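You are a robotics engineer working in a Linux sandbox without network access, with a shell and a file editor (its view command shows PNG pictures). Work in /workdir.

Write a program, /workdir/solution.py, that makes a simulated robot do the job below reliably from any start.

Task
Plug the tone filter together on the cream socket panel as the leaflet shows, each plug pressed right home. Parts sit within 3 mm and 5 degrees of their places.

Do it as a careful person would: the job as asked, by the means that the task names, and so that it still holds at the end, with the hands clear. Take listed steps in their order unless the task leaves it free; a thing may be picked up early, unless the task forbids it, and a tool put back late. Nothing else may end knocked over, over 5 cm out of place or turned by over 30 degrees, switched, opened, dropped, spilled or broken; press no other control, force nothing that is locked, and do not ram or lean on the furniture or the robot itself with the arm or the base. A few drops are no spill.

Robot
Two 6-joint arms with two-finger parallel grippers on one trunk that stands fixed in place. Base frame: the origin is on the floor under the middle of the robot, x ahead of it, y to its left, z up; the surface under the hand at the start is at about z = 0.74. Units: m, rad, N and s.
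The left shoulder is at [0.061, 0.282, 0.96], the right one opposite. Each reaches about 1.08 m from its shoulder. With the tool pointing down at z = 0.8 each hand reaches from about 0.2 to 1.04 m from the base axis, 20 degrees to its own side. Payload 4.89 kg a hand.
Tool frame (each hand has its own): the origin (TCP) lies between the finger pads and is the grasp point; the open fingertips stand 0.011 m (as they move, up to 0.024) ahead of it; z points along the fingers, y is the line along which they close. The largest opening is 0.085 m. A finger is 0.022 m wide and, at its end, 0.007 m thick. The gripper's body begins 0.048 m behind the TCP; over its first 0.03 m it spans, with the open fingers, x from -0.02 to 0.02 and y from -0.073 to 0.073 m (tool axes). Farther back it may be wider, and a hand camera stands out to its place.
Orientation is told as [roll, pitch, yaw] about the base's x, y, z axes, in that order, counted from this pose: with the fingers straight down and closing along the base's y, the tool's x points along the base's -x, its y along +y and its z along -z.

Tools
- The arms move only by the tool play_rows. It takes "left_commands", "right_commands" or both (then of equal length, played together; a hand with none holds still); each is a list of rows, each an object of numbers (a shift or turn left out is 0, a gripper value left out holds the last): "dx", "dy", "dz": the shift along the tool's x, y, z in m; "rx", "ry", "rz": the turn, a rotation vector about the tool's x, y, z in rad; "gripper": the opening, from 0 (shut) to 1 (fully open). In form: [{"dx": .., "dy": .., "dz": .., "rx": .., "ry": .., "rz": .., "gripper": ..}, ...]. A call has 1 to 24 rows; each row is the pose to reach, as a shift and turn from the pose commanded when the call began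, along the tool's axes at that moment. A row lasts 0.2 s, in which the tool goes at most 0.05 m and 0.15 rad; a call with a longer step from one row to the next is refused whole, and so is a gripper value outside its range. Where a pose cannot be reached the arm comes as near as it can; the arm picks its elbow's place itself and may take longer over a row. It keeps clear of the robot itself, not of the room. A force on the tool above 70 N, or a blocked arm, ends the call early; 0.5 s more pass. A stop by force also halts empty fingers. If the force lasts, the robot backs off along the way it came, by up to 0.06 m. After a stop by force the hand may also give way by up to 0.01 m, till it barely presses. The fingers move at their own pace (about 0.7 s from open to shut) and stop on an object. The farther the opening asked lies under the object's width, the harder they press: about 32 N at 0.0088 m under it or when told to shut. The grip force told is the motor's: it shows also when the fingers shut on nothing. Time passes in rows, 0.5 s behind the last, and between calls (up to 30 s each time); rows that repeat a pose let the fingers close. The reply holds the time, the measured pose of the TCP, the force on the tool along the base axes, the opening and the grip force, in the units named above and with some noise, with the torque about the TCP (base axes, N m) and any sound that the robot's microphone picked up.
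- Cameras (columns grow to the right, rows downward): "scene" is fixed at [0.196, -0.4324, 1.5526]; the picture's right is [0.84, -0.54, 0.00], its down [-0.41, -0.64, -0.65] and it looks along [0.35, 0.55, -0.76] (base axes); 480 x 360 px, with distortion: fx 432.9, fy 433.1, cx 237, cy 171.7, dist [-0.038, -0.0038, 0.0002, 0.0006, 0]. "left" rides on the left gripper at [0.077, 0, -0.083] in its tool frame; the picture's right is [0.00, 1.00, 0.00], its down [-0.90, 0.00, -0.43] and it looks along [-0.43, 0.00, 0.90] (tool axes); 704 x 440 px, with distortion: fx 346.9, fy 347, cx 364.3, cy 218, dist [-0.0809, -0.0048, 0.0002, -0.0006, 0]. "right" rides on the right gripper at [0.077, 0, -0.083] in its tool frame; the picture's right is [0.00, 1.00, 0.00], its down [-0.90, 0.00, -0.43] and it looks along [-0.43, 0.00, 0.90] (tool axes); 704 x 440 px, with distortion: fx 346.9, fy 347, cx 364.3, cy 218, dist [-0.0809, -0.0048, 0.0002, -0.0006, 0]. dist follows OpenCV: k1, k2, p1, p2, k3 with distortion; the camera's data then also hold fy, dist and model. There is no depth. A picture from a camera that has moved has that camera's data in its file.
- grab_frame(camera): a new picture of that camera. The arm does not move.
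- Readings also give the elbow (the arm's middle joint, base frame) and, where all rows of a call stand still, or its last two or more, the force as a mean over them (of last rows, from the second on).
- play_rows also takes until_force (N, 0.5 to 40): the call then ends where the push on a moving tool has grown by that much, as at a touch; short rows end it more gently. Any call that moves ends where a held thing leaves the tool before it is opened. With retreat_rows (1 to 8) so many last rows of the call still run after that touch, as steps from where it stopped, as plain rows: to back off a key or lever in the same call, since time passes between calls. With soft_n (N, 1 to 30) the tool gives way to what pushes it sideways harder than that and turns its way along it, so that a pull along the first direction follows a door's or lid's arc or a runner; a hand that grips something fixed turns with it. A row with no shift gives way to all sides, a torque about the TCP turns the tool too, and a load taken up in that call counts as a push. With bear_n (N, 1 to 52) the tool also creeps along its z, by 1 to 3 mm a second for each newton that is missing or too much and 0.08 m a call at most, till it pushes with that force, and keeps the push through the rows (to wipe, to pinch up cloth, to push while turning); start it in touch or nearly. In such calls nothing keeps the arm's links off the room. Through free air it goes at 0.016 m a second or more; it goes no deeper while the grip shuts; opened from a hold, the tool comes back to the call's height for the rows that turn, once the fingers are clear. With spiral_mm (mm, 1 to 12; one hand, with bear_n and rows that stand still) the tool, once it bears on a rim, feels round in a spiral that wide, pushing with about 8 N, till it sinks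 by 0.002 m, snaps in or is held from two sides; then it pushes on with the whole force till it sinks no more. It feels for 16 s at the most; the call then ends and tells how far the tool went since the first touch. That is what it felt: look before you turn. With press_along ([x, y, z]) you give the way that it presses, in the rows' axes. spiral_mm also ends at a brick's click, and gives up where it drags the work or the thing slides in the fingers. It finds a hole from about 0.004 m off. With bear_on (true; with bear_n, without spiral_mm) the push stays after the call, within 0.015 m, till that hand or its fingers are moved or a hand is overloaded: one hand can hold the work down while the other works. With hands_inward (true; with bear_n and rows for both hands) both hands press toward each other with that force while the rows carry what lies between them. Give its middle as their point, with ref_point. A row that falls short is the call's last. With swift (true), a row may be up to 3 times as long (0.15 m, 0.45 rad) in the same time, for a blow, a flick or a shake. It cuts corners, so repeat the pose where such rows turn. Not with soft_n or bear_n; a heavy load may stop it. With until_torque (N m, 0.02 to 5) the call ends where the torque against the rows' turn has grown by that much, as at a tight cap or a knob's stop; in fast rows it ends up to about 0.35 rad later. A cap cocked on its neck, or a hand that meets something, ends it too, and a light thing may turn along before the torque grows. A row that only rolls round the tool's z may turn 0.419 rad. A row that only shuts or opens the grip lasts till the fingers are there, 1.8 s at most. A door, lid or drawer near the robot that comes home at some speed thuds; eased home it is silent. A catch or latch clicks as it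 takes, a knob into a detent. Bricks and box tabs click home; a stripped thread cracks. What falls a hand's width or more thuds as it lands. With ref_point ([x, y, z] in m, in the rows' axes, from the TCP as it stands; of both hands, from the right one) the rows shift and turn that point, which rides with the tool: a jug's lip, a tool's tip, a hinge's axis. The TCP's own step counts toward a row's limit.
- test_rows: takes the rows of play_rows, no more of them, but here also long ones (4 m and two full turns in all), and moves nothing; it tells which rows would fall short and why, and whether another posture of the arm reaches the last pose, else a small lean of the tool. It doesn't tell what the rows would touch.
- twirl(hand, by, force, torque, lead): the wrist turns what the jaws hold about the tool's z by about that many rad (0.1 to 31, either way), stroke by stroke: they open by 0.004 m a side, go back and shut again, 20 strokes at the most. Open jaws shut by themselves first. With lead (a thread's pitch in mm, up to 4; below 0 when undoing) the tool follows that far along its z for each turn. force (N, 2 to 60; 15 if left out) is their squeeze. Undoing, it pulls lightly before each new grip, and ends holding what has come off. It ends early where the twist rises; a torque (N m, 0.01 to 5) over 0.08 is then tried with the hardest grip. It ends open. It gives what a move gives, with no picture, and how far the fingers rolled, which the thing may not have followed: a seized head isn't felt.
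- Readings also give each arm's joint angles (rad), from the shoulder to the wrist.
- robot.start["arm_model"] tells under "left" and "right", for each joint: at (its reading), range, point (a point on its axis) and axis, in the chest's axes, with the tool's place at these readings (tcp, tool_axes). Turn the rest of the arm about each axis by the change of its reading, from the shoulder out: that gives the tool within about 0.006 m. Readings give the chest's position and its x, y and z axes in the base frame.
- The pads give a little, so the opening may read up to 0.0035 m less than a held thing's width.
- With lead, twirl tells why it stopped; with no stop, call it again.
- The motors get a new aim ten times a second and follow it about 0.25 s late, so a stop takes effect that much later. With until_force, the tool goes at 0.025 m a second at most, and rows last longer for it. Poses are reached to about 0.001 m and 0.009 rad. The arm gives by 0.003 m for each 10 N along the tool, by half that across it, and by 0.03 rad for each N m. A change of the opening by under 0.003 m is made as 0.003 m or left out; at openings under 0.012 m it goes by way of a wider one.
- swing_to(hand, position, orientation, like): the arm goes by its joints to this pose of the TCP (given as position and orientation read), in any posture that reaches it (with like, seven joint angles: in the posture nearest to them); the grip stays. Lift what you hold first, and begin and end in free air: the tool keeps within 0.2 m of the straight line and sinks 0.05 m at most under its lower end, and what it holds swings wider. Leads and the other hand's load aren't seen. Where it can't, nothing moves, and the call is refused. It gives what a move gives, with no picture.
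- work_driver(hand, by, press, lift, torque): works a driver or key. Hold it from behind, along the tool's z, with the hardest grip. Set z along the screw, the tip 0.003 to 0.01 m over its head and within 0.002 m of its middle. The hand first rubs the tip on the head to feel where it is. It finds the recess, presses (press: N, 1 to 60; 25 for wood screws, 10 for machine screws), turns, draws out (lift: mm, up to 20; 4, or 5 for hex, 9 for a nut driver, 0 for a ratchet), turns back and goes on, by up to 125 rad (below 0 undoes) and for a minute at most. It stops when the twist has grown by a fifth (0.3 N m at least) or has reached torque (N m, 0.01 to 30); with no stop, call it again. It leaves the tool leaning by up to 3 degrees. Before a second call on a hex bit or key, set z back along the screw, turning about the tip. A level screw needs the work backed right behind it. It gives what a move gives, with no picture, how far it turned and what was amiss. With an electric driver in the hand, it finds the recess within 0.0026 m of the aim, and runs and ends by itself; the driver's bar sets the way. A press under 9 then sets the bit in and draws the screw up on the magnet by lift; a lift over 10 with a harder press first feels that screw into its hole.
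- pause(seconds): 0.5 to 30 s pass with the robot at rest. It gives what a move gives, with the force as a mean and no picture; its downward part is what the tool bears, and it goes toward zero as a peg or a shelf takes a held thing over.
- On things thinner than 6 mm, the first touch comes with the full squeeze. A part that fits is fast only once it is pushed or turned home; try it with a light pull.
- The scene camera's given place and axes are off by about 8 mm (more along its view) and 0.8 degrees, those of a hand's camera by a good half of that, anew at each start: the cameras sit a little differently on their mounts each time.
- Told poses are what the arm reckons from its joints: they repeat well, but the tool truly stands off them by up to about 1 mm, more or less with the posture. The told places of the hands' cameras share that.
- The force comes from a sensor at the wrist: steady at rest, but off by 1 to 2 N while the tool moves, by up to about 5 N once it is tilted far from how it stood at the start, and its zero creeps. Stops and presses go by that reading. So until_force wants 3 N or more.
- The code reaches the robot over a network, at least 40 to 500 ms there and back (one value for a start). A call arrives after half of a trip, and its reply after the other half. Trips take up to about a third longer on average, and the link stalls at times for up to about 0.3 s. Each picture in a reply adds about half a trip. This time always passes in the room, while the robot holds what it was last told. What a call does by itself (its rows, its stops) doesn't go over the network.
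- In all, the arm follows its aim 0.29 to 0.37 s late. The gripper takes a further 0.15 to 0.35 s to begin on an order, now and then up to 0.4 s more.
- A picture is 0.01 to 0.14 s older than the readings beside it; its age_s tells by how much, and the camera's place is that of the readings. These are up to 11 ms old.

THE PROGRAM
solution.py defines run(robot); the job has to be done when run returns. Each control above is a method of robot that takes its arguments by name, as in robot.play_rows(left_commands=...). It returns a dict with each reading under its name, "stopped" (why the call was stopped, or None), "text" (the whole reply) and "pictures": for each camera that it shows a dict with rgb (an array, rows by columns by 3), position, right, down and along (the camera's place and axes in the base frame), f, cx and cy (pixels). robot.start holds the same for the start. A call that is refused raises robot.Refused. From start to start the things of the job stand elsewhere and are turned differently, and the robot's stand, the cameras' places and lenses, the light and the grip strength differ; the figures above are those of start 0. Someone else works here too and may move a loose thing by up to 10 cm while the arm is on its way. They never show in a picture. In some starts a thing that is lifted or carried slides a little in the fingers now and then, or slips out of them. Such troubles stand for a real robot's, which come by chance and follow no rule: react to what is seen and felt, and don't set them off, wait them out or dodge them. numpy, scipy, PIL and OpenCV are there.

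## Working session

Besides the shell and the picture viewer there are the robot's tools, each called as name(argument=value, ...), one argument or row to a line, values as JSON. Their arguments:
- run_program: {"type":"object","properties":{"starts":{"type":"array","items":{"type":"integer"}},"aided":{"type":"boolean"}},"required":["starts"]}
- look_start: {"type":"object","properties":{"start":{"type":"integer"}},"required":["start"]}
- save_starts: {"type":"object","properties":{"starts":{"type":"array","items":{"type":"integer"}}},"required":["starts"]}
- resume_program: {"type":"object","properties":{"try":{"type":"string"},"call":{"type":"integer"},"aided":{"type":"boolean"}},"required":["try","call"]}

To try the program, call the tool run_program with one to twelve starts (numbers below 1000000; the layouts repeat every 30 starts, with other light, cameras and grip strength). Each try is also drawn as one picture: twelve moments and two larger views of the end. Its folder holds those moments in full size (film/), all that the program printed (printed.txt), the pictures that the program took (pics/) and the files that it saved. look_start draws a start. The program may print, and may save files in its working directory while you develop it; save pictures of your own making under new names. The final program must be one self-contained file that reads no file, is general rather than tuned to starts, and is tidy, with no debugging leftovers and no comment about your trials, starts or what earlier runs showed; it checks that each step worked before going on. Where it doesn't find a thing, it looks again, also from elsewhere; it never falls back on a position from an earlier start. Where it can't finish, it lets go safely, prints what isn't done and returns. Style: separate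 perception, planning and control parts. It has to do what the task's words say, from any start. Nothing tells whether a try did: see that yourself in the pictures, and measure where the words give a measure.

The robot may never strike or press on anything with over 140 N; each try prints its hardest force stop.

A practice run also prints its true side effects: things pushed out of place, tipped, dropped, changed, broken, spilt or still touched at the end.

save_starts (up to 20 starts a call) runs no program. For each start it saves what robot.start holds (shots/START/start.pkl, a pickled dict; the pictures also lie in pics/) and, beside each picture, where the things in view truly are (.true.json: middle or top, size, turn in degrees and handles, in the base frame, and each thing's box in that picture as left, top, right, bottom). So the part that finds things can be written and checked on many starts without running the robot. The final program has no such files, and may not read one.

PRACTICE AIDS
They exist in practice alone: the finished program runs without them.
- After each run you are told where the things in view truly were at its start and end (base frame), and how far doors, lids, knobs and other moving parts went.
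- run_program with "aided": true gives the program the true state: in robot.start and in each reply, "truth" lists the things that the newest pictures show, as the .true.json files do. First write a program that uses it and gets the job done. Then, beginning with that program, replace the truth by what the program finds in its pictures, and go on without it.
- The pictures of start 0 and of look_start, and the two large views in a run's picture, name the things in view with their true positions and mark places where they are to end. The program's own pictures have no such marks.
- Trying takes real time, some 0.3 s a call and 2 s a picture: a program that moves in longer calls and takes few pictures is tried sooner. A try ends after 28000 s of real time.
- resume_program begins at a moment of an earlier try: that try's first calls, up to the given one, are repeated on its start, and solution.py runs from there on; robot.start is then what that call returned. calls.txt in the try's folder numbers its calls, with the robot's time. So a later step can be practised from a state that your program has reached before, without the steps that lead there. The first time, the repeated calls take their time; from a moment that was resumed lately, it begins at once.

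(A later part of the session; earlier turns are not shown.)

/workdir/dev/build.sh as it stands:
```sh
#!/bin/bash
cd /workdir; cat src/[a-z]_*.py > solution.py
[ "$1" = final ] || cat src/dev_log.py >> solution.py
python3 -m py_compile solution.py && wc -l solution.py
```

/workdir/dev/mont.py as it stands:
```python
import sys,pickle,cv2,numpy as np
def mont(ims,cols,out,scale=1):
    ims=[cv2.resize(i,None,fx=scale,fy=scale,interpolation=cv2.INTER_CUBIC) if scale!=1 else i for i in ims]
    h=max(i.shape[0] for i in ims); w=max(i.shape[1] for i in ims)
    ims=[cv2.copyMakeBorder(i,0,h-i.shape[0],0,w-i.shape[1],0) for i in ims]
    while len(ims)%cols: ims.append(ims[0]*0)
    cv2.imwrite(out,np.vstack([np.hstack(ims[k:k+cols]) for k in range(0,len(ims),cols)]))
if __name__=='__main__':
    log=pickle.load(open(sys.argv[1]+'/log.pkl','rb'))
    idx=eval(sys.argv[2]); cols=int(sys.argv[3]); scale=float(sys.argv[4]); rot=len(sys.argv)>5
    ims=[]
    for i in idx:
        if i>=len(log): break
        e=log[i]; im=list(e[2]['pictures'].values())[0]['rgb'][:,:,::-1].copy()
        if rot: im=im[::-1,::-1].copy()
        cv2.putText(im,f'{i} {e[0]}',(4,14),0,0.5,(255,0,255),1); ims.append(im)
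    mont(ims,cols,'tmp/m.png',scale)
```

```bash
cd /workdir; cat src/dev_log.py dev/lib.py; cat tmp/t12.py; ls runs
```

```text
# ---- dev logger
import pickle as _pk, time as _tm, traceback as _tb
_F={}
def _note(*a):
    _pk.dump(('note',a,None),_F['f']); _F['f'].flush()
def _say(*a):
    print(*a,file=_F['t']); _F['t'].flush()
class _Logged:
    def __init__(s,robot):
        s._r=robot; s.start=robot.start; s.Refused=robot.Refused; _F['f']=open('calls.pkl','wb'); _F['t']=open('trace.txt','w'); _pk.dump(('start',{},robot.start),_F['f']); _F['n']=0; _F['p']=0
    def __getattr__(s,name):
        def call(**kw):
            try: r=getattr(s._r,name)(**kw)
            except s._r.Refused as e:
                _say('REFUSED',e); raise
            _F['n']+=1
            _pk.dump((name,kw,r),_F['f']); _F['f'].flush()
            if name=='play_rows':
                side='left' if 'left_commands' in kw else 'right'
                extra=[l for l in r['text'].split('\n') if not l.startswith(('time','left_','right_','chest','left joints','right joints'))]
                opt={k:v for k,v in kw.items() if 'commands' not in k}
                if opt or extra: _say('   #%d t%.0f'%(_F['n'],r['time']),side,opt,'F',r[side+'_ft_force'],'w',r[side+'_gripper_width'],' | '.join(extra).replace('the force on the tool changed by as much as was asked; the commanded pose now lies on the row\'s line, as far along as the tool got','touch')[:300])
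            return r
        return call
def _mm(v): return (np.asarray(v)*1000).round(1).tolist()
def _pl(p): return '%s %s z%s f%.2f'%(p.colour,_mm(p.place),p.frame[:3,2].round(2).tolist(),p.fit)
def _wrap(cls,name,before=None,after=None):
    f=getattr(cls,name)
    def g(self,*a,**k):
        if before: before(self,*a,**k)
        try: r=f(self,*a,**k)
        except (Setback,GiveUp) as e:
            if not hasattr(e,'said'): e.said=1; _say('  !! #%d %s: %s'%(_F['n'],name,e))
            raise
        if after: after(self,r,*a,**k)
        return r
    setattr(cls,name,g)
_wrap(Job,'calibrate_arm',after=lambda s,r,arm,l:(_say('cal',arm.side,len(r),_mm(arm.calibration.world[:3,3]),_mm(arm.calibration.offset[:3,3])),_note('cal',arm.side,arm.calibration.world,arm.calibration.offset,arm.calibration.balance)))
_wrap(Job,'read_leaflet',after=lambda s,r:(_say('plan',s.plan,_mm(s.scene.leaflet.corners()[[0,2]])),_note('leaflet',s.scene.leaflet.frame,s.scene.leaflet.half)))
_wrap(Job,'note_plugs',after=lambda s,r,*a:_say('  #%d found'%_F['n'],'; '.join(map(_pl,r))))
_wrap(Job,'fill',before=lambda s,seat:_say('== seat',seat,s.plan[seat],'#%d'%_F['n']))
_wrap(Job,'pick',before=lambda s,arm,plug,frame,g:_say('  #%d pick'%_F['n'],arm.side,_pl(plug),'hold',_mm(g.hold[:3,3]),'pins',g.hold[:3,2].round(2).tolist(),'w',_mm([g.width,g.opening]),'m%.2f'%g.merit,'sl',np.hstack(spin_and_lean(g.tool(frame)[:3,:3])).round(2).tolist()))
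_wrap(Job,'measure_hold',after=lambda s,r,arm,v,c:_say('  #%d hold'%_F['n'],arm.side,_mm(arm.grasp.hold[:3,3]),arm.grasp.hold[:3,2].round(2).tolist()))
def _sighted(s,r,arm,c,seat): _F['home']=r; _F['tool']=arm.grasp.tool(r); _say('  seat off',_mm(r[:3,3]-s.scene.seat(seat)[:3,3]))
_wrap(Job,'sight_seat',after=_sighted)
def _felt(s,r,*a):
    if s.grasp and s.grasp.width<0.02 and 'tool' in _F: _say('     at',_mm(apply(inverse(_F['tool']),s.pose[:3,3])))
_wrap(Arm,'feel',after=_felt); _wrap(Arm,'wiggle_in',after=_felt)
_wrap(Job,'press_home',after=lambda s,r,*a:_say('  PRESS_HOME',r))
for _n in ('hand_over','insert','fetch','put_down','recover','check_seated'): _wrap(Job,_n)
_wrap(Job,'move_panel',before=lambda s,p:_say('  MOVE_PANEL',_mm(p[:3,3])))
_run=run
def run(robot):
    t=_tm.process_time()
    try: _run(_Logged(robot))
    except Exception: _say(_tb.format_exc()); raise
    finally: _say('calls',_F['n'],'cpu',round(_tm.process_time()-t))
import glob,pickle,time,sys,os
for f in sorted(glob.glob('/workdir/src/[a-z]_*.py')): exec(compile(open(f).read(),f,'exec'))
np.set_printoptions(precision=4,suppress=True,linewidth=170)
sys.path.insert(0,'/workdir/dev')
from mont import mont
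RUNS=[2,12,14,15,22,24]
def load(k): return pickle.load(open('/workdir/runs/008_start%d/log.pkl'%k,'rb'))
def true_panel(k):
    import json
    return PAN[k%30]
def true_plug(t):
    """plug frame from a truth record (yaw/tilt only approximately for leaning plugs)"""
    return np.array(t['centre'])
def bgr(view,rot=False):
    im=np.clip(view.raw[:,:,::-1],0,255).astype(np.uint8).copy(); return im
def calibrated(k,verbose=False):
    log=load(k); cal={s:Calibration(pose(place=[0.65,0,0.783])) for s in SIDES}
    V=[(tag,side,View(r['pictures'][side],told_pose(rep,side),rep[side+'_gripper_width'],cal[side]),r) for tag,side,r,rep in log]
    for s in SIDES:
        vs=[v for tag,sd,v,r in V if tag in('cal','lookout') and sd==s]
        cal[s].world=cal[s].world@find_panel_outline(vs[0],scales=np.arange(0.88,1.125,0.02))
        S=[]
        for v in vs:
            S.append((v,find_sockets(v,pose()))); e=calibrate(cal[s],S)
        S=[(v,find_sockets(v,pose(),reach=0.002)) for v in vs]; e=calibrate(cal[s],S); off=cal[s].offset; P=cal[s].world
        balance_colours(cal[s],vs)
        if verbose: print(k,s,[len(x[1]) for x in S],'off',(off[:3,3]*1000).round(1),np.degrees(turn_vector(off[:3,:3])).round(2),'panel',P[:3,3],round(np.degrees(np.arctan2(P[1,0],P[0,0])),2),round(e,2),cal[s].balance)
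    return cal
def cached(k):
    fn='/workdir/tmp/cal%d.pkl'%k
    if not os.path.exists(fn): pickle.dump({s:(c.world,c.offset,c.balance) for s,c in calibrated(k,True).items()},open(fn,'wb'))
    cal={s:Calibration(*v) for s,v in pickle.load(open(fn,'rb')).items()}
    return [(tag,side,View(r['pictures'][side],told_pose(rep,side),rep[side+'_gripper_width'],cal[side]),r) for tag,side,r,rep in load(k)],cal
class Sc:
    def __init__(s): s.panel=pose(); s.kit=KIT_BOXES; s.fixed=KIT_BOXES+[Box.spanning([0,-0.21,0],[0.02,0.21,0.3],pose(turn(0.45*Y),[0.19,0,TABLE_TOP]))]
def truth_plugs(r,W):
    return [(t['name'].split()[0],apply(inverse(W),t['centre']),t['yaw'],t['tilt']) for t in r['truth'] if 'plug' in t['name'] and 'board' not in t['name']]
def compare(p,T):
    c=apply(p.frame,[0,0,0.008]); same=[t for t in T if t[0]==p.colour]
    if not same: return 'FALSE %s %s fit %.2f'%(p.colour,(c*1000).round(),p.fit)
    t=min(same,key=lambda t:np.linalg.norm(t[1]-c)); d=(c-t[1])*1000
    if np.linalg.norm(d)>25: return 'FALSE %s %s fit %.2f'%(p.colour,(c*1000).round(),p.fit)
    z=p.frame[:3,2]; tilt=np.degrees(np.arccos(-z[2])); yaw=np.degrees(np.arctan2(z[1],z[0]))-90
    return '%s %-6s at %s d %s fit %.2f tilt %.0f/%d dyaw %.0f roll %.0f'%('BAD' if np.linalg.norm(d)>4 or abs(tilt-t[3])>15 else '   ',p.colour,(t[1]*1000).round(),d.round(1),p.fit,tilt,t[3],(yaw-t[2]+180)%360-180 if 0<t[3]<180 else 0,np.degrees(np.arcsin(abs(p.frame[2,0]))))
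def draw_plug(im,v,frame,col=(255,0,255)):
    for b in moved(PLUG_BOXES,frame):
        c=v.project(b.corners())
        if not np.isfinite(c).all(): continue
        for i in range(8):
            for j in (1,2,4):
                if i&j==0: cv2.line(im,tuple((c[i]*16).astype(int)),tuple((c[i|j]*16).astype(int)),col,1,cv2.LINE_AA,4)
exec(open('dev/lib.py').read())
st=pickle.load(open('shots/0/start.pkl','rb'))
for k in RUNS:
    V,cal=cached(k); sc=Scene(); R={s:Reach(s,st,cal[s]) for s in SIDES}
    sc.leaflet=find_leaflet([v for tag,s,v,r in V if tag in('cal','foot')],sc)
    for s in SIDES: sc.loose+=find_plugs([v for tag,sd,v,r in V if tag=='survey' and sd==s],sc,(-0.25,min(0,0.45*OUTWARD[s])),(0.25,max(0,0.45*OUTWARD[s])))
    print(k,'seats',[''.join(s[0] for s in SIDES if from_above(R[s],f,0.07) is not None) for f in SEATS])
    for tg in sorted({tag for tag,*_ in V if tag.startswith('close')}):
        vs=[v for tag,sd,v,r in V if tag==tg]; s=[sd for tag,sd,v,r in V if tag==tg][0]
        c=apply(inverse(cal[s].world),[float(x) for x in tg.split()[2:]]+[0.75])
        p=find_plugs(vs,sc,c[:2]-0.025,c[:2]+0.025)[0]; sc.loose=[q for q in sc.loose if np.linalg.norm(q.place-p.place)>0.015]+[p]
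        sc.clutter=find_clutter(vs,sc,p.place); t=time.time(); out='NONE'
        for g in side_grasps(R[s],p,sc,[WIDTH],(0,15,-15,30,-30)) if abs(p.frame[2,1])>0.6 else []:
            if plan_meeting(R[s],R[OTHER[s]],g,sc,p) is not None: out='pass'; break
        else:
            for g in side_grasps(R[s],p,sc,[WIDTH,LENGTH],(0,22,-22,45,-45)):
                if plan_laying(R[s],g,sc,p) is not None: out='lay'; break
        print('  ',tg,len(sc.clutter),out,*([(g.hold[:3,3]*1000).round(1),g.hold[:3,2].round(2),g.width,round(g.opening,3),round(g.merit,2),np.hstack(spin_and_lean(g.tool(p.frame)[:3,:3])).round(2)] if out!='NONE' else []),round(time.time()-t,1))
002_start1
004_start0
005_start0
006_start0
007_start3
008_start12
008_start14
008_start15
008_start2
008_start22
008_start24
```

View /workdir/start0/pics/000_scene.png

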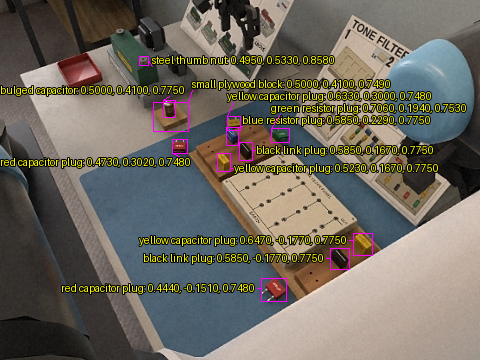

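```bash
cd /workdir; dev/build.sh
```

```text
1611 solution.py
```

run_program(
  starts=[3],
)

```text
start 3: the program ran to its end; ended at 654 s after 312 calls; force stops 0; side effects: none; picture: runs/009_start3/film.png
truly, at the start (base frame, m): red capacitor plug middle [0.573, 0.279, 0.775], turned -90.0 degrees; blue resistor plug middle [0.635, 0.279, 0.775], turned -90.0 degrees; black link plug middle [0.635, 0.217, 0.775], turned -90.0 degrees; yellow capacitor plug middle [0.573, 0.217, 0.775], turned -90.0 degrees; green resistor plug middle [0.751, 0.235, 0.75], turned 95.0 degrees; yellow capacitor plug middle [0.666, 0.342, 0.748], turned -155.0 degrees; blue resistor plug middle [0.635, -0.189, 0.775], turned -90.0 degrees; yellow capacitor plug middle [0.697, -0.127, 0.775], turned -90.0 degrees; yellow capacitor plug middle [0.697, -0.189, 0.775], turned -90.0 degrees; black link plug middle [0.635, -0.127, 0.775], turned -90.0 degrees; red capacitor plug middle [0.519, -0.113, 0.75], turned -95.0 degrees; green resistor plug middle [0.573, -0.189, 0.775], turned -90.0 degrees; cream socket panel middle [0.635, 0.045, 0.766], turned -90.0 degrees; yellow duster middle [0.595, -0.406, 0.758], its own corners [[0.642, -0.38, 0.741], [0.683, -0.457, 0.752], [0.507, -0.413, 0.741], [0.488, -0.333, 0.742]], 24% lying open; plug-in kit board middle [0.635, 0.045, 0.755], turned -90.0 degrees; bulged capacitor middle [0.55, 0.46, 0.775], turned -90.0 degrees
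truly, at the end (base frame, m): red capacitor plug middle [0.693, 0.131, 0.788], turned -90.0 degrees; blue resistor plug middle [0.693, 0.074, 0.788], turned -90.0 degrees; black link plug middle [0.588, 0.064, 0.788], turned 0.0 degrees; yellow capacitor plug middle [0.588, 0.121, 0.788], turned 0.0 degrees; green resistor plug middle [0.588, -0.05, 0.788], turned 0.0 degrees; yellow capacitor plug middle [0.693, -0.04, 0.788], turned 90.0 degrees; blue resistor plug middle [0.645, 0.007, 0.788], turned -180.0 degrees; yellow capacitor plug middle [0.645, -0.05, 0.788], turned -180.0 degrees; yellow capacitor plug middle [0.645, 0.064, 0.788], turned -180.0 degrees; black link plug middle [0.693, 0.017, 0.788], turned -90.0 degrees; red capacitor plug middle [0.588, 0.007, 0.788], turned -180.0 degrees; green resistor plug middle [0.645, 0.121, 0.788], turned -180.0 degrees; steel thumb nut middle [0.545, 0.583, 0.858], turned -90.0 degrees; bulged capacitor middle [0.55, 0.46, 0.775], turned -90.0 degrees; green capacitor cover middle [0.545, 0.665, 0.821], turned -90.0 degrees; small plywood block middle [0.55, 0.46, 0.749], turned -90.0 degrees
front row, place 4: the green plug does not sit properly in the left hand; looking again.
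All plugs are pressed home.
```

```bash
cd /workdir; cat runs/009_start3/trace.txt; ls runs/009_start3 runs/009_start3/pics | head -30; du -sh runs/009_start3; df -h /workdir | tail -1
```

```text
   #1 t3 right {} F [0.3, -0.1, -0.2] w 0.0852 the right forearm leant on something, up to 7 N
   #4 t10 left {} F [-1.1, 0.1, -0.5] w 0.0852 the right forearm leant on something, up to 8 N
   #10 t20 left {} F [0.2, 1.2, -0.6] w 0.0852 the right forearm leant on something, up to 8 N
cal left 5 [635.2, 45.8, 783.4] [1.3, -0.8, -3.5]
   #14 t29 left {} F [0.4, -0.8, -0.7] w 0.0852 the right forearm leant on something, up to 4 N
   #16 t31 left {} F [0.6, -1.0, -0.1] w 0.0852 the right forearm leant on something, up to 6 N
   #18 t34 left {} F [0.1, -0.4, -0.3] w 0.0852 the right forearm leant on something, up to 6 N
  #21 found red [-62.2, 234.3, 1.2] z[-0.0, 0.0, -1.0] f0.90; yellow [28.2, 304.7, -34.5] z[0.42, -0.91, 0.02] f0.76; yellow [-62.2, 172.2, 2.2] z[-0.0, -0.0, -1.0] f0.86; green [123.5, 190.6, -31.4] z[-0.97, -0.04, 0.25] f0.79; blue [0.3, 234.2, 0.1] z[-0.0, -0.0, -1.0] f0.89; black [0.0, 170.9, -1.7] z[0.0, -0.0, -1.0] f0.75
   #22 t43 left {} F [0.0, -0.4, -0.4] w 0.0852 the right forearm leant on something, up to 9 N
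cal right 5 [635.6, 44.9, 782.7] [5.2, 4.0, 6.2]
plan ['red', 'blue', 'black', 'yellow', 'green', 'yellow', 'blue', 'yellow', 'yellow', 'black', 'red', 'green'] [[167.8, -261.7, -43.0], [191.3, 186.2, -43.0]]
  #42 found red [-124.6, -156.9, -30.8] z[0.93, -0.1, 0.36] f0.78; yellow [61.6, -171.3, 1.9] z[0.0, 0.0, -1.0] f0.85; yellow [61.6, -233.5, 1.3] z[0.0, -0.0, -1.0] f0.90; green [-62.6, -233.4, 1.1] z[-0.0, 0.0, -1.0] f0.68; blue [-0.5, -234.3, -0.1] z[0.0, 0.0, -1.0] f0.81; black [-0.2, -170.2, -4.1] z[-0.0, 0.0, -1.0] f0.76
== seat 0 red #42
  #42 pick left red [-62.2, 234.3, 1.2] z[-0.0, 0.0, -1.0] f0.90 hold [0.0, 0.0, 15.5] pins [0.0, 0.0, 1.0] w [16.0, 31.0] m0.00 sl [-1.57, 0.0, 0.0]
   #43 t86 right {} F [0.1, 0.5, 0.0] w 0.0852 the right forearm leant on something, up to 13 N
   #46 t94 left {'until_force': 7.0} F [-0.3, -0.1, -0.2] w 0.0308 
  #50 hold left [-0.3, -0.2, 16.8] [0.0, 0.0, 1.0]
  seat off [-0.0, 0.2, 0.0]
   #52 t105 left {'until_force': 7.0} F [0.7, 0.0, -1.2] w 0.016 stopped in row 13 (left hand): touch
     at [-0.5, 0.0, -5.9]
   #53 t108 left {'until_force': 26.0} F [0.5, 0.8, 0.1] w 0.016 heard: snap | stopped in row 12 (left hand): touch
     at [-0.4, 0.2, -0.3]
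== seat 1 blue #55
  #55 pick left blue [0.3, 234.2, 0.1] z[-0.0, -0.0, -1.0] f0.89 hold [0.0, 0.0, 15.5] pins [0.0, 0.0, 1.0] w [16.0, 31.0] m0.00 sl [-1.57, -0.0, 0.0]
   #56 t114 left {} F [-0.1, 0.1, -0.9] w 0.0308 the right forearm leant on something, up to 7 N
   #58 t117 left {'until_force': 7.0} F [0.1, 0.1, -0.1] w 0.0308 
  #62 hold left [-0.3, -0.2, 15.7] [0.0, 0.0, 1.0]
  seat off [0.1, 0.3, -0.0]
   #64 t128 left {'until_force': 7.0} F [0.5, -0.1, -0.1] w 0.016 stopped in row 13 (left hand): touch
     at [-0.8, -0.2, -5.2]
   #65 t131 left {'until_force': 26.0} F [-0.7, -1.0, 1.2] w 0.016 heard: snap | stopped in row 12 (left hand): touch
     at [-0.4, -0.2, 0.2]
== seat 2 black #67
  #67 pick right black [-0.2, -170.2, -4.1] z[-0.0, 0.0, -1.0] f0.76 hold [0.0, 0.0, 15.5] pins [0.0, 0.0, 1.0] w [16.0, 31.0] m0.00 sl [1.57, 0.0, 0.0]
   #68 t138 left {} F [0.1, -0.2, -0.4] w 0.0308 the right forearm leant on something, up to 7 N
   #71 t146 right {'until_force': 7.0} F [0.1, -0.4, 0.5] w 0.0308 
  #75 hold right [0.1, -0.6, 12.4] [0.0, 0.0, 1.0]
  seat off [0.2, 0.1, 0.0]
   #77 t156 right {'until_force': 7.0} F [0.8, 0.6, 0.7] w 0.016 stopped in row 13 (right hand): touch
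     at [-0.4, -0.5, -4.8]
   #78 t159 right {'until_force': 26.0} F [-0.1, 0.3, 1.2] w 0.016 heard: snap | stopped in row 12 (right hand): touch
     at [-1.0, -0.3, 0.7]
== seat 3 yellow #80
  #87 found yellow [28.0, 304.5, -35.2] z[0.43, -0.9, 0.12] f0.73
  #87 pick left yellow [28.0, 304.5, -35.2] z[0.43, -0.9, 0.12] f0.73 hold [2.0, -0.0, 19.0] pins [-0.99, -0.0, -0.12] w [34.0, 50.0] m1.08 sl [-1.13, -0.01, 0.01]
   #90 t184 left {'until_force': 7.0} F [0.2, -0.3, 0.1] w 0.0504 
  #96 hold left [2.1, 0.1, 19.6] [-0.99, -0.0, -0.12]
   #98 t205 right {'until_force': 7.0} F [-0.2, 0.2, -1.2] w 0.0308 
  #104 hold right [0.1, -0.9, 16.3] [0.0, 0.0, 1.0]
  #106 hold right [-0.3, -0.7, 16.8] [0.0, 0.0, 1.0]
  seat off [-0.3, 0.1, 0.0]
   #108 t228 right {'until_force': 7.0} F [0.4, -0.5, 0.2] w 0.016 stopped in row 12 (right hand): touch
     at [-0.3, -0.1, -5.7]
   #109 t231 right {'until_force': 26.0} F [0.4, 0.3, -0.1] w 0.016 heard: snap | stopped in row 13 (right hand): touch
     at [-0.4, -0.6, 0.1]
== seat 4 green #113
  #113 pick right green [-62.6, -233.4, 1.1] z[-0.0, 0.0, -1.0] f0.68 hold [0.0, 0.0, 15.5] pins [0.0, 0.0, 1.0] w [16.0, 31.0] m0.00 sl [1.57, 0.0, 0.0]
   #116 t246 right {'until_force': 7.0} F [-0.1, 0.1, 0.2] w 0.0316 
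  #120 hold right [-1.1, -0.6, 16.5] [0.0, 0.0, 1.0]
  seat off [0.7, -0.3, 0.0]
   #122 t258 right {'until_force': 7.0} F [1.7, 1.4, -4.2] w 0.016 stopped in row 11 (right hand): touch
     at [-0.4, -0.3, -8.1]
   #123 t262 right {'until_force': 26.0} F [0.7, -0.2, 1.2] w 0.016 heard: snap | stopped in row 14 (right hand): touch
     at [-0.6, -0.1, 0.4]
== seat 5 yellow #125
  #125 pick right yellow [61.6, -233.5, 1.3] z[0.0, -0.0, -1.0] f0.90 hold [0.0, 0.0, 15.5] pins [0.0, 0.0, 1.0] w [16.0, 31.0] m0.00 sl [1.57, -0.0, -0.0]
   #128 t272 right {'until_force': 7.0} F [-0.2, 0.0, 0.1] w 0.0308 
  #132 hold right [-0.5, -0.5, 17.2] [0.0, 0.0, 1.0]
  #134 hold right [-0.1, -0.4, 15.9] [0.0, 0.0, 1.0]
  seat off [0.3, 0.0, 0.0]
   #136 t287 right {'until_force': 7.0} F [0.4, 0.1, -0.1] w 0.016 stopped in row 12 (right hand): touch
     at [-0.7, -0.2, -6.8]
   #137 t290 right {'until_force': 26.0} F [-0.9, -0.6, 1.6] w 0.016 heard: snap | stopped in row 12 (right hand): touch
     at [-0.5, -0.3, -1.3]
== seat 6 blue #139
  #139 pick right blue [-0.5, -234.3, -0.1] z[0.0, 0.0, -1.0] f0.81 hold [0.0, 0.0, 15.5] pins [0.0, 0.0, 1.0] w [16.0, 31.0] m0.00 sl [1.57, 0.0, -0.0]
   #142 t301 right {'until_force': 7.0} F [0.0, -0.1, 0.3] w 0.0308 
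  #146 hold right [1.4, -0.0, 10.7] [0.0, 0.0, 1.0]
  seat off [0.2, -0.0, 0.0]
   #148 t312 right {'until_force': 7.0} F [-0.5, -0.2, 0.2] w 0.016 stopped in row 6 (right hand): touch
     at [0.3, 0.2, -20.3]
   #149 t316 right {'bear_n': 26.0, 'spiral_mm': 4} F [-0.6, -0.6, 1.8] w 0.016 the right tool went since the first touch: [-0.0011, -0.0001, -0.0154] | heard: snap | stopped in row 2 (right hand): it sank and bears again, or is held from two sides; the commanded pose is now the measured one
     at [1.5, 0.3, -4.6]
   #151 t321 right {'until_force': 26.0} F [-0.6, -0.4, 1.5] w 0.016 stopped in row 9 (right hand): touch
     at [1.4, 0.3, -4.6]
   #155 t330 right {'until_force': 26.0} F [-0.3, -0.4, 2.2] w 0.0 stopped in row 21 (right hand): touch
  PRESS_HOME True
== seat 7 yellow #156
  #156 pick right yellow [61.6, -171.3, 1.9] z[0.0, 0.0, -1.0] f0.85 hold [0.0, 0.0, 15.5] pins [0.0, 0.0, 1.0] w [16.0, 31.0] m0.00 sl [1.57, 0.0, -0.0]
   #159 t339 right {'until_force': 7.0} F [-0.4, 0.0, 0.3] w 0.0308 
  #163 hold right [0.0, -0.6, 20.3] [0.0, 0.0, 1.0]
  #165 hold right [-0.3, -0.6, 21.2] [0.0, 0.0, 1.0]
  seat off [0.4, 0.4, 0.0]
   #167 t353 right {'until_force': 7.0} F [-0.1, -0.9, 0.4] w 0.016 stopped in row 8 (right hand): touch
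     at [0.1, -0.0, -14.2]
   #168 t356 right {'bear_n': 26.0, 'spiral_mm': 4} F [-0.4, -0.7, 1.4] w 0.016 the right tool went since the first touch: [0.0013, -0.0007, -0.015] | heard: snap | stopped in row 2 (right hand): it sank and bears again, or is held from two sides; the commanded pose is now the measured one
     at [-1.2, -0.5, 0.8]
   #170 t360 right {'until_force': 26.0} F [-0.4, -0.3, 1.4] w 0.016 stopped in row 9 (right hand): touch
     at [-1.2, -0.5, 0.8]
== seat 8 yellow #176
  #176 pick left yellow [-62.2, 172.2, 2.2] z[-0.0, -0.0, -1.0] f0.86 hold [0.0, 0.0, 15.5] pins [0.0, 0.0, 1.0] w [16.0, 31.0] m0.00 sl [-1.57, -0.0, 0.0]
   #177 t373 right {} F [-0.2, 0.1, -0.2] w 0.0852 the right forearm leant on something, up to 40 N | hardest press of base, trunk or arm so far: 38 N
   #178 t377 left {} F [0.1, 0.2, -0.6] w 0.0308 the right forearm leant on something, up to 33 N | hardest press of base, trunk or arm so far: 38 N
   #180 t381 left {'until_force': 7.0} F [0.6, 0.6, 0.9] w 0.0308 the right forearm leant on something, up to 28 N | hardest press of base, trunk or arm so far: 38 N
   #181 t382 left {} F [1.2, 0.1, 0.6] w 0.016 the right forearm leant on something, up to 29 N | hardest press of base, trunk or arm so far: 38 N
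   #182 t384 left {} F [0.4, -0.3, -1.2] w 0.016 the right forearm leant on something, up to 30 N | hardest press of base, trunk or arm so far: 38 N
   #183 t388 left {} F [-0.4, 0.6, -0.2] w 0.016 the right forearm leant on something, up to 28 N | hardest press of base, trunk or arm so far: 38 N
  #184 hold left [1.2, 0.7, 13.5] [0.0, 0.0, 1.0]
  seat off [0.5, 0.3, 0.0]
   #185 t389 left {} F [-0.2, 0.0, -0.6] w 0.016 the right forearm leant on something, up to 28 N | hardest press of base, trunk or arm so far: 38 N
   #186 t391 left {'until_force': 7.0} F [-0.1, 1.2, 0.6] w 0.016 the right forearm leant on something, up to 28 N | hardest press of base, trunk or arm so far: 38 N | stopped in row 6 (left hand): touch
     at [-0.2, -0.5, -18.8]
   #187 t396 left {'bear_n': 26.0, 'spiral_mm': 4} F [0.1, -0.9, 0.9] w 0.016 the left tool went since the first touch: [-0.0013, 0.0007, -0.0153] | the right forearm leant on something, up to 16 N | heard: snap | hardest press of base, trunk or arm so far: 38 N | stopped in row 2 (left hand): it sank and bears again, or is held from two sides; the commanded pose is now the m
     at [1.4, 0.4, -3.7]
   #189 t400 left {'until_force': 26.0} F [0.6, -1.4, 1.1] w 0.016 the right forearm leant on something, up to 16 N | hardest press of base, trunk or arm so far: 38 N | stopped in row 8 (left hand): touch
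     at [1.3, 0.4, -3.7]
   #190 t401 left {} F [-0.5, 0.6, -0.5] w 0.0308 the right forearm leant on something, up to 16 N | hardest press of base, trunk or arm so far: 38 N
   #191 t403 left {} F [-0.3, 0.3, -0.8] w 0.0308 the right forearm leant on something, up to 16 N | hardest press of base, trunk or arm so far: 38 N
   #192 t404 left {} F [-0.2, 0.2, 0.0] w 0.0 the right forearm leant on something, up to 15 N | hardest press of base, trunk or arm so far: 38 N
   #193 t410 left {'until_force': 26.0} F [0.3, -0.5, 1.2] w 0.0 the right forearm leant on something, up to 16 N | hardest press of base, trunk or arm so far: 38 N | stopped in row 21 (left hand): touch
   #194 t411 left {} F [0.5, 0.8, -0.5] w 0.0 the right forearm leant on something, up to 16 N | hardest press of base, trunk or arm so far: 38 N
  PRESS_HOME True
== seat 9 black #194
  #194 pick left black [0.0, 170.9, -1.7] z[0.0, -0.0, -1.0] f0.75 hold [0.0, 0.0, 15.5] pins [0.0, 0.0, 1.0] w [16.0, 31.0] m0.00 sl [-1.57, -0.0, -0.0]
   #195 t415 left {} F [0.3, -0.4, -0.7] w 0.0308 the right forearm leant on something, up to 16 N | hardest press of base, trunk or arm so far: 38 N
   #197 t418 left {'until_force': 7.0} F [0.3, -0.4, 0.0] w 0.0308 the right forearm leant on something, up to 15 N | hardest press of base, trunk or arm so far: 38 N
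   #198 t420 left {} F [0.3, -0.1, 0.1] w 0.016 the right forearm leant on something, up to 15 N | hardest press of base, trunk or arm so far: 38 N
   #199 t421 left {} F [-0.1, 0.1, -0.8] w 0.016 the right forearm leant on something, up to 17 N | hardest press of base, trunk or arm so far: 38 N
   #200 t426 left {} F [0.7, 0.2, -0.5] w 0.016 the right forearm leant on something, up to 16 N | hardest press of base, trunk or arm so far: 38 N
  #201 hold left [0.0, 0.4, 15.3] [0.0, 0.0, 1.0]
  seat off [0.6, 0.3, 0.0]
   #202 t428 left {} F [0.3, 0.4, 0.0] w 0.016 the right forearm leant on something, up to 15 N | hardest press of base, trunk or arm so far: 38 N
   #203 t430 left {'until_force': 7.0} F [1.7, -0.7, -3.3] w 0.016 the right forearm leant on something, up to 16 N | hardest press of base, trunk or arm so far: 38 N | stopped in row 11 (left hand): touch
     at [-0.7, -0.2, -6.9]
   #204 t434 left {'until_force': 26.0} F [1.3, -1.4, 0.5] w 0.016 the right forearm leant on something, up to 16 N | heard: snap | hardest press of base, trunk or arm so far: 38 N | stopped in row 14 (left hand): touch
     at [-1.2, -0.1, 1.5]
   #205 t435 left {} F [0.3, -0.1, 0.1] w 0.0308 the right forearm leant on something, up to 16 N | hardest press of base, trunk or arm so far: 38 N
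   #206 t437 left {} F [-0.5, 0.6, -1.2] w 0.0308 the right forearm leant on something, up to 16 N | hardest press of base, trunk or arm so far: 38 N
== seat 10 red #206
   #207 t441 left {} F [-0.2, 0.1, 0.0] w 0.0308 the right forearm leant on something, up to 23 N | hardest press of base, trunk or arm so far: 38 N
   #208 t445 right {} F [-0.5, -0.4, 0.3] w 0.0852 the right forearm leant on something, up to 15 N | hardest press of base, trunk or arm so far: 38 N
   #210 t447 right {} F [-0.7, 0.1, -0.2] w 0.0852 hardest press of base, trunk or arm so far: 38 N
   #212 t450 right {} F [-0.2, -0.3, -0.3] w 0.0852 hardest press of base, trunk or arm so far: 38 N
  #213 found red [-124.7, -157.0, -32.6] z[0.99, -0.09, 0.1] f0.71
  #213 pick right red [-124.7, -157.0, -32.6] z[0.99, -0.09, 0.1] f0.71 hold [-2.0, 0.0, 17.5] pins [-0.99, -0.0, -0.1] w [34.0, 50.0] m1.16 sl [-0.09, 0.04, -0.0]
   #214 t454 right {} F [-0.8, 0.0, 0.0] w 0.0504 hardest press of base, trunk or arm so far: 38 N
   #216 t457 right {'until_force': 7.0} F [-0.2, -0.2, 0.1] w 0.0504 hardest press of base, trunk or arm so far: 38 N
   #217 t460 right {} F [0.3, -0.1, -0.1] w 0.0341 hardest press of base, trunk or arm so far: 38 N
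   #218 t461 right {} F [-0.4, 0.2, -1.0] w 0.0341 hardest press of base, trunk or arm so far: 38 N
   #219 t466 right {} F [-0.3, 0.4, -1.5] w 0.0341 hardest press of base, trunk or arm so far: 38 N
   #220 t470 left {} F [-1.0, 3.2, -2.1] w 0.0308 hardest press of base, trunk or arm so far: 38 N
  #221 hold right [-1.9, -0.2, 18.1] [-0.99, -0.0, -0.1]
   #222 t471 left {} F [-1.1, 2.9, -1.9] w 0.0308 hardest press of base, trunk or arm so far: 38 N
   #223 t474 left {'until_force': 7.0} F [-0.6, 2.7, -1.7] w 0.0308 hardest press of base, trunk or arm so far: 38 N
   #224 t475 left {} F [-0.7, 2.5, -1.9] w 0.016 hardest press of base, trunk or arm so far: 38 N
   #225 t477 right {} F [-0.5, 0.4, -1.4] w 0.0497 hardest press of base, trunk or arm so far: 38 N
   #226 t479 right {} F [-0.3, 0.4, -1.8] w 0.0497 hardest press of base, trunk or arm so far: 38 N
   #227 t484 right {} F [-0.1, 0.0, -0.5] w 0.0497 hardest press of base, trunk or arm so far: 38 N
   #228 t487 left {} F [-0.1, 0.2, -0.4] w 0.016 the right forearm leant on something, up to 5 N | hardest press of base, trunk or arm so far: 38 N
  #229 hold left [-1.0, 0.4, 15.1] [0.0, 0.0, 1.0]
  seat off [0.8, 0.4, 0.0]
   #230 t488 left {} F [-0.4, 0.5, 0.3] w 0.016 the right forearm leant on something, up to 4 N | hardest press of base, trunk or arm so far: 38 N
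   #231 t492 left {'until_force': 7.0} F [0.9, -0.2, 0.1] w 0.016 hardest press of base, trunk or arm so far: 38 N | stopped in row 13 (left hand): touch
     at [-0.1, -0.2, -5.5]
   #232 t495 left {'until_force': 26.0} F [0.8, -0.2, 0.9] w 0.016 heard: snap | hardest press of base, trunk or arm so far: 38 N | stopped in row 12 (left hand): touch
     at [-0.3, -0.3, -0.3]
   #233 t496 left {} F [0.2, 0.3, -0.2] w 0.0308 hardest press of base, trunk or arm so far: 38 N
   #234 t498 left {} F [0.1, 0.2, -1.0] w 0.0308 hardest press of base, trunk or arm so far: 38 N
== seat 11 green #234
   #235 t501 left {} F [0.0, 0.1, -0.3] w 0.0848 the right forearm leant on something, up to 6 N | hardest press of base, trunk or arm so far: 38 N
   #237 t504 left {} F [0.2, 0.8, 0.1] w 0.0848 hardest press of base, trunk or arm so far: 38 N
   #239 t506 left {} F [0.1, -0.3, -0.5] w 0.0848 the right forearm leant on something, up to 10 N | hardest press of base, trunk or arm so far: 38 N
  #240 found green [123.8, 190.5, -32.7] z[-0.98, -0.09, 0.17] f0.76
  #240 pick left green [123.8, 190.5, -32.7] z[-0.98, -0.09, 0.17] f0.76 hold [2.0, 0.0, 17.5] pins [0.99, -0.0, -0.17] w [34.0, 50.0] m1.15 sl [0.09, 0.02, 0.0]
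   #241 t510 left {} F [-0.1, 0.3, 0.1] w 0.0501 hardest press of base, trunk or arm so far: 38 N
   #243 t514 left {'until_force': 7.0} F [-0.4, 0.4, 0.1] w 0.0501 hardest press of base, trunk or arm so far: 38 N
   #244 t515 left {} F [-0.3, 0.5, 0.2] w 0.0341 hardest press of base, trunk or arm so far: 38 N
   #245 t516 left {} F [0.3, -0.1, -0.8] w 0.0341 hardest press of base, trunk or arm so far: 38 N
   #246 t522 left {} F [-0.2, 2.6, -2.4] w 0.0341 the right forearm leant on something, up to 5 N | hardest press of base, trunk or arm so far: 38 N
   #247 t524 left {} F [-0.9, 2.7, -2.2] w 0.0341 hardest press of base, trunk or arm so far: 38 N
   #248 t527 right {} F [-0.3, 0.2, -1.5] w 0.0308 hardest press of base, trunk or arm so far: 38 N
  !! #249 measure_hold: the green plug does not sit properly in the left hand
   #250 t529 right {} F [-0.2, 0.6, -2.4] w 0.0308 hardest press of base, trunk or arm so far: 38 N
   #251 t533 right {} F [-0.2, 0.3, -0.6] w 0.0308 the right forearm leant on something, up to 11 N | hardest press of base, trunk or arm so far: 38 N
   #252 t534 left {} F [-0.4, 3.0, -3.2] w 0.0341 the right forearm leant on something, up to 4 N | hardest press of base, trunk or arm so far: 38 N
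   #253 t539 left {} F [-0.7, 0.6, -0.5] w 0.0341 hardest press of base, trunk or arm so far: 38 N
   #254 t543 left {'until_force': 4.0} F [0.2, 0.6, 0.0] w 0.0341 hardest press of base, trunk or arm so far: 38 N | stopped in row 13 (left hand): touch
   #255 t544 left {} F [0.1, 0.6, -0.5] w 0.0536 hardest press of base, trunk or arm so far: 38 N
   #256 t546 left {} F [-0.5, 0.3, -1.0] w 0.0536 hardest press of base, trunk or arm so far: 38 N
   #257 t549 left {} F [0.0, 0.3, -0.1] w 0.0852 hardest press of base, trunk or arm so far: 38 N
  MOVE_PANEL [1.0, 0.6, 0.0]
   #259 t552 left {} F [-0.1, 0.2, 0.3] w 0.0852 the right forearm leant on something, up to 10 N | hardest press of base, trunk or arm so far: 38 N
   #261 t555 left {} F [0.0, -0.4, -0.5] w 0.0852 the right forearm leant on something, up to 6 N | hardest press of base, trunk or arm so far: 38 N
   #263 t557 left {} F [0.2, -0.2, -0.1] w 0.0852 the right forearm leant on something, up to 8 N | hardest press of base, trunk or arm so far: 38 N
   #265 t560 left {} F [0.3, 0.2, 0.2] w 0.0852 hardest press of base, trunk or arm so far: 38 N
  #266 found green [-199.4, -0.5, -36.3] z[-0.99, -0.03, -0.12] f0.88
   #267 t564 left {} F [-0.4, -0.4, -0.6] w 0.0852 the right forearm leant on something, up to 9 N | hardest press of base, trunk or arm so far: 38 N
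   #268 t568 right {} F [-0.1, -0.6, -0.3] w 0.0852 hardest press of base, trunk or arm so far: 38 N
   #270 t571 right {} F [0.0, -0.2, -0.5] w 0.0852 hardest press of base, trunk or arm so far: 38 N
   #272 t573 right {} F [0.4, -0.7, -0.4] w 0.0852 hardest press of base, trunk or arm so far: 38 N
   #274 t576 right {} F [-0.1, -0.7, -0.3] w 0.0852 hardest press of base, trunk or arm so far: 38 N
  #275 found green [-200.8, 1.4, -32.5] z[-0.98, -0.0, 0.21] f0.81
   #276 t582 right {} F [-0.2, 0.2, -0.5] w 0.0852 the right forearm leant on something, up to 28 N | hardest press of base, trunk or arm so far: 38 N
   #277 t585 left {} F [-0.2, 0.5, -0.3] w 0.0852 the right forearm leant on something, up to 24 N | hardest press of base, trunk or arm so far: 38 N
   #279 t588 left {} F [0.6, 0.5, -1.1] w 0.0852 the right forearm leant on something, up to 24 N | hardest press of base, trunk or arm so far: 38 N
   #281 t590 left {} F [-0.3, -0.3, -0.1] w 0.0852 the right forearm leant on something, up to 31 N | hardest press of base, trunk or arm so far: 38 N
  #282 found green [-200.1, 0.7, -33.6] z[-1.0, -0.02, 0.07] f0.82
  #282 pick left green [-200.1, 0.7, -33.6] z[-1.0, -0.02, 0.07] f0.82 hold [2.0, -0.0, 19.0] pins [1.0, -0.0, -0.07] w [34.0, 50.0] m1.12 sl [0.01, 0.07, 0.0]
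   #283 t595 left {} F [-0.2, -0.5, 0.0] w 0.0504 the right forearm leant on something, up to 23 N | hardest press of base, trunk or arm so far: 38 N
   #285 t599 left {'until_force': 7.0} F [0.2, -0.3, -0.2] w 0.0504 the right forearm leant on something, up to 23 N | hardest press of base, trunk or arm so far: 38 N
   #286 t601 left {} F [-0.1, 0.1, 0.4] w 0.0345 the right forearm leant on something, up to 22 N | hardest press of base, trunk or arm so far: 38 N
   #287 t602 left {} F [0.5, -0.2, -0.9] w 0.0345 the right forearm leant on something, up to 23 N | hardest press of base, trunk or arm so far: 38 N
   #288 t608 left {} F [-0.9, 2.7, -2.6] w 0.0345 the right forearm leant on something, up to 25 N | hardest press of base, trunk or arm so far: 38 N
   #289 t611 right {} F [-0.6, 0.5, -1.7] w 0.0316 the right forearm leant on something, up to 21 N | hardest press of base, trunk or arm so far: 38 N
  #290 hold left [3.2, -0.7, 20.7] [1.0, -0.0, -0.07]
   #291 t613 right {} F [-0.4, -0.1, -1.6] w 0.0316 hardest press of base, trunk or arm so far: 38 N
   #292 t616 right {'until_force': 7.0} F [-0.3, 0.0, -1.8] w 0.0316 hardest press of base, trunk or arm so far: 38 N
   #293 t617 right {} F [0.6, 1.0, -0.4] w 0.0164 hardest press of base, trunk or arm so far: 38 N
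   #294 t619 left {} F [-0.2, 2.5, -2.7] w 0.0497 hardest press of base, trunk or arm so far: 38 N
   #295 t620 left {} F [-0.6, 2.3, -2.1] w 0.0497 hardest press of base, trunk or arm so far: 38 N
   #296 t625 left {} F [0.0, -0.5, -0.5] w 0.0497 hardest press of base, trunk or arm so far: 38 N
   #297 t628 right {} F [-0.6, -0.1, -0.3] w 0.016 hardest press of base, trunk or arm so far: 38 N
  #298 hold right [-1.2, -0.8, 16.4] [0.0, 0.0, 1.0]
   #299 t630 right {} F [-0.2, -0.1, -1.0] w 0.016 hardest press of base, trunk or arm so far: 38 N
  #300 hold right [-1.5, -0.5, 16.6] [0.0, 0.0, 1.0]
  seat off [-0.1, -0.6, 0.0]
   #301 t633 right {} F [0.0, -0.1, 0.0] w 0.016 hardest press of base, trunk or arm so far: 38 N
   #302 t636 right {'until_force': 7.0} F [0.7, 0.4, -3.5] w 0.016 hardest press of base, trunk or arm so far: 38 N | stopped in row 11 (right hand): touch
     at [-0.9, -0.4, -8.0]
   #303 t639 right {'until_force': 26.0} F [0.6, 0.1, -0.4] w 0.016 heard: snap | hardest press of base, trunk or arm so far: 38 N | stopped in row 14 (right hand): touch
     at [-0.8, -0.4, 0.5]
   #304 t640 right {} F [-0.2, -0.2, 0.1] w 0.0308 hardest press of base, trunk or arm so far: 38 N
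   #305 t642 right {} F [0.1, -0.1, -1.3] w 0.0308 hardest press of base, trunk or arm so far: 38 N
   #306 t644 right {} F [-0.2, -0.8, -0.2] w 0.0852 hardest press of base, trunk or arm so far: 38 N
   #308 t647 right {} F [-0.2, -1.0, -0.2] w 0.0852 hardest press of base, trunk or arm so far: 38 N
   #310 t650 right {} F [0.3, 0.0, -0.5] w 0.0852 hardest press of base, trunk or arm so far: 38 N
   #312 t654 right {} F [0.1, 0.0, -0.1] w 0.0852 the right forearm leant on something, up to 35 N | hardest press of base, trunk or arm so far: 38 N
calls 312 cpu 40
runs/009_start3:
calls.pkl
calls.txt
film
film.png
pics
printed.txt
solution.py
trace.txt

runs/009_start3/pics:
000_left.json
000_left.png
000_right.json
000_right.png
000_scene.json
000_scene.png
004_left.json
004_left.png
006_left.json
006_left.png
009_left.json
009_left.png
011_left.json
011_left.png
014_left.json
014_left.png
017_left.json
017_left.png
019_left.json
110M	runs/009_start3
/dev/vda        252G  2.2G   79G   3% /
```

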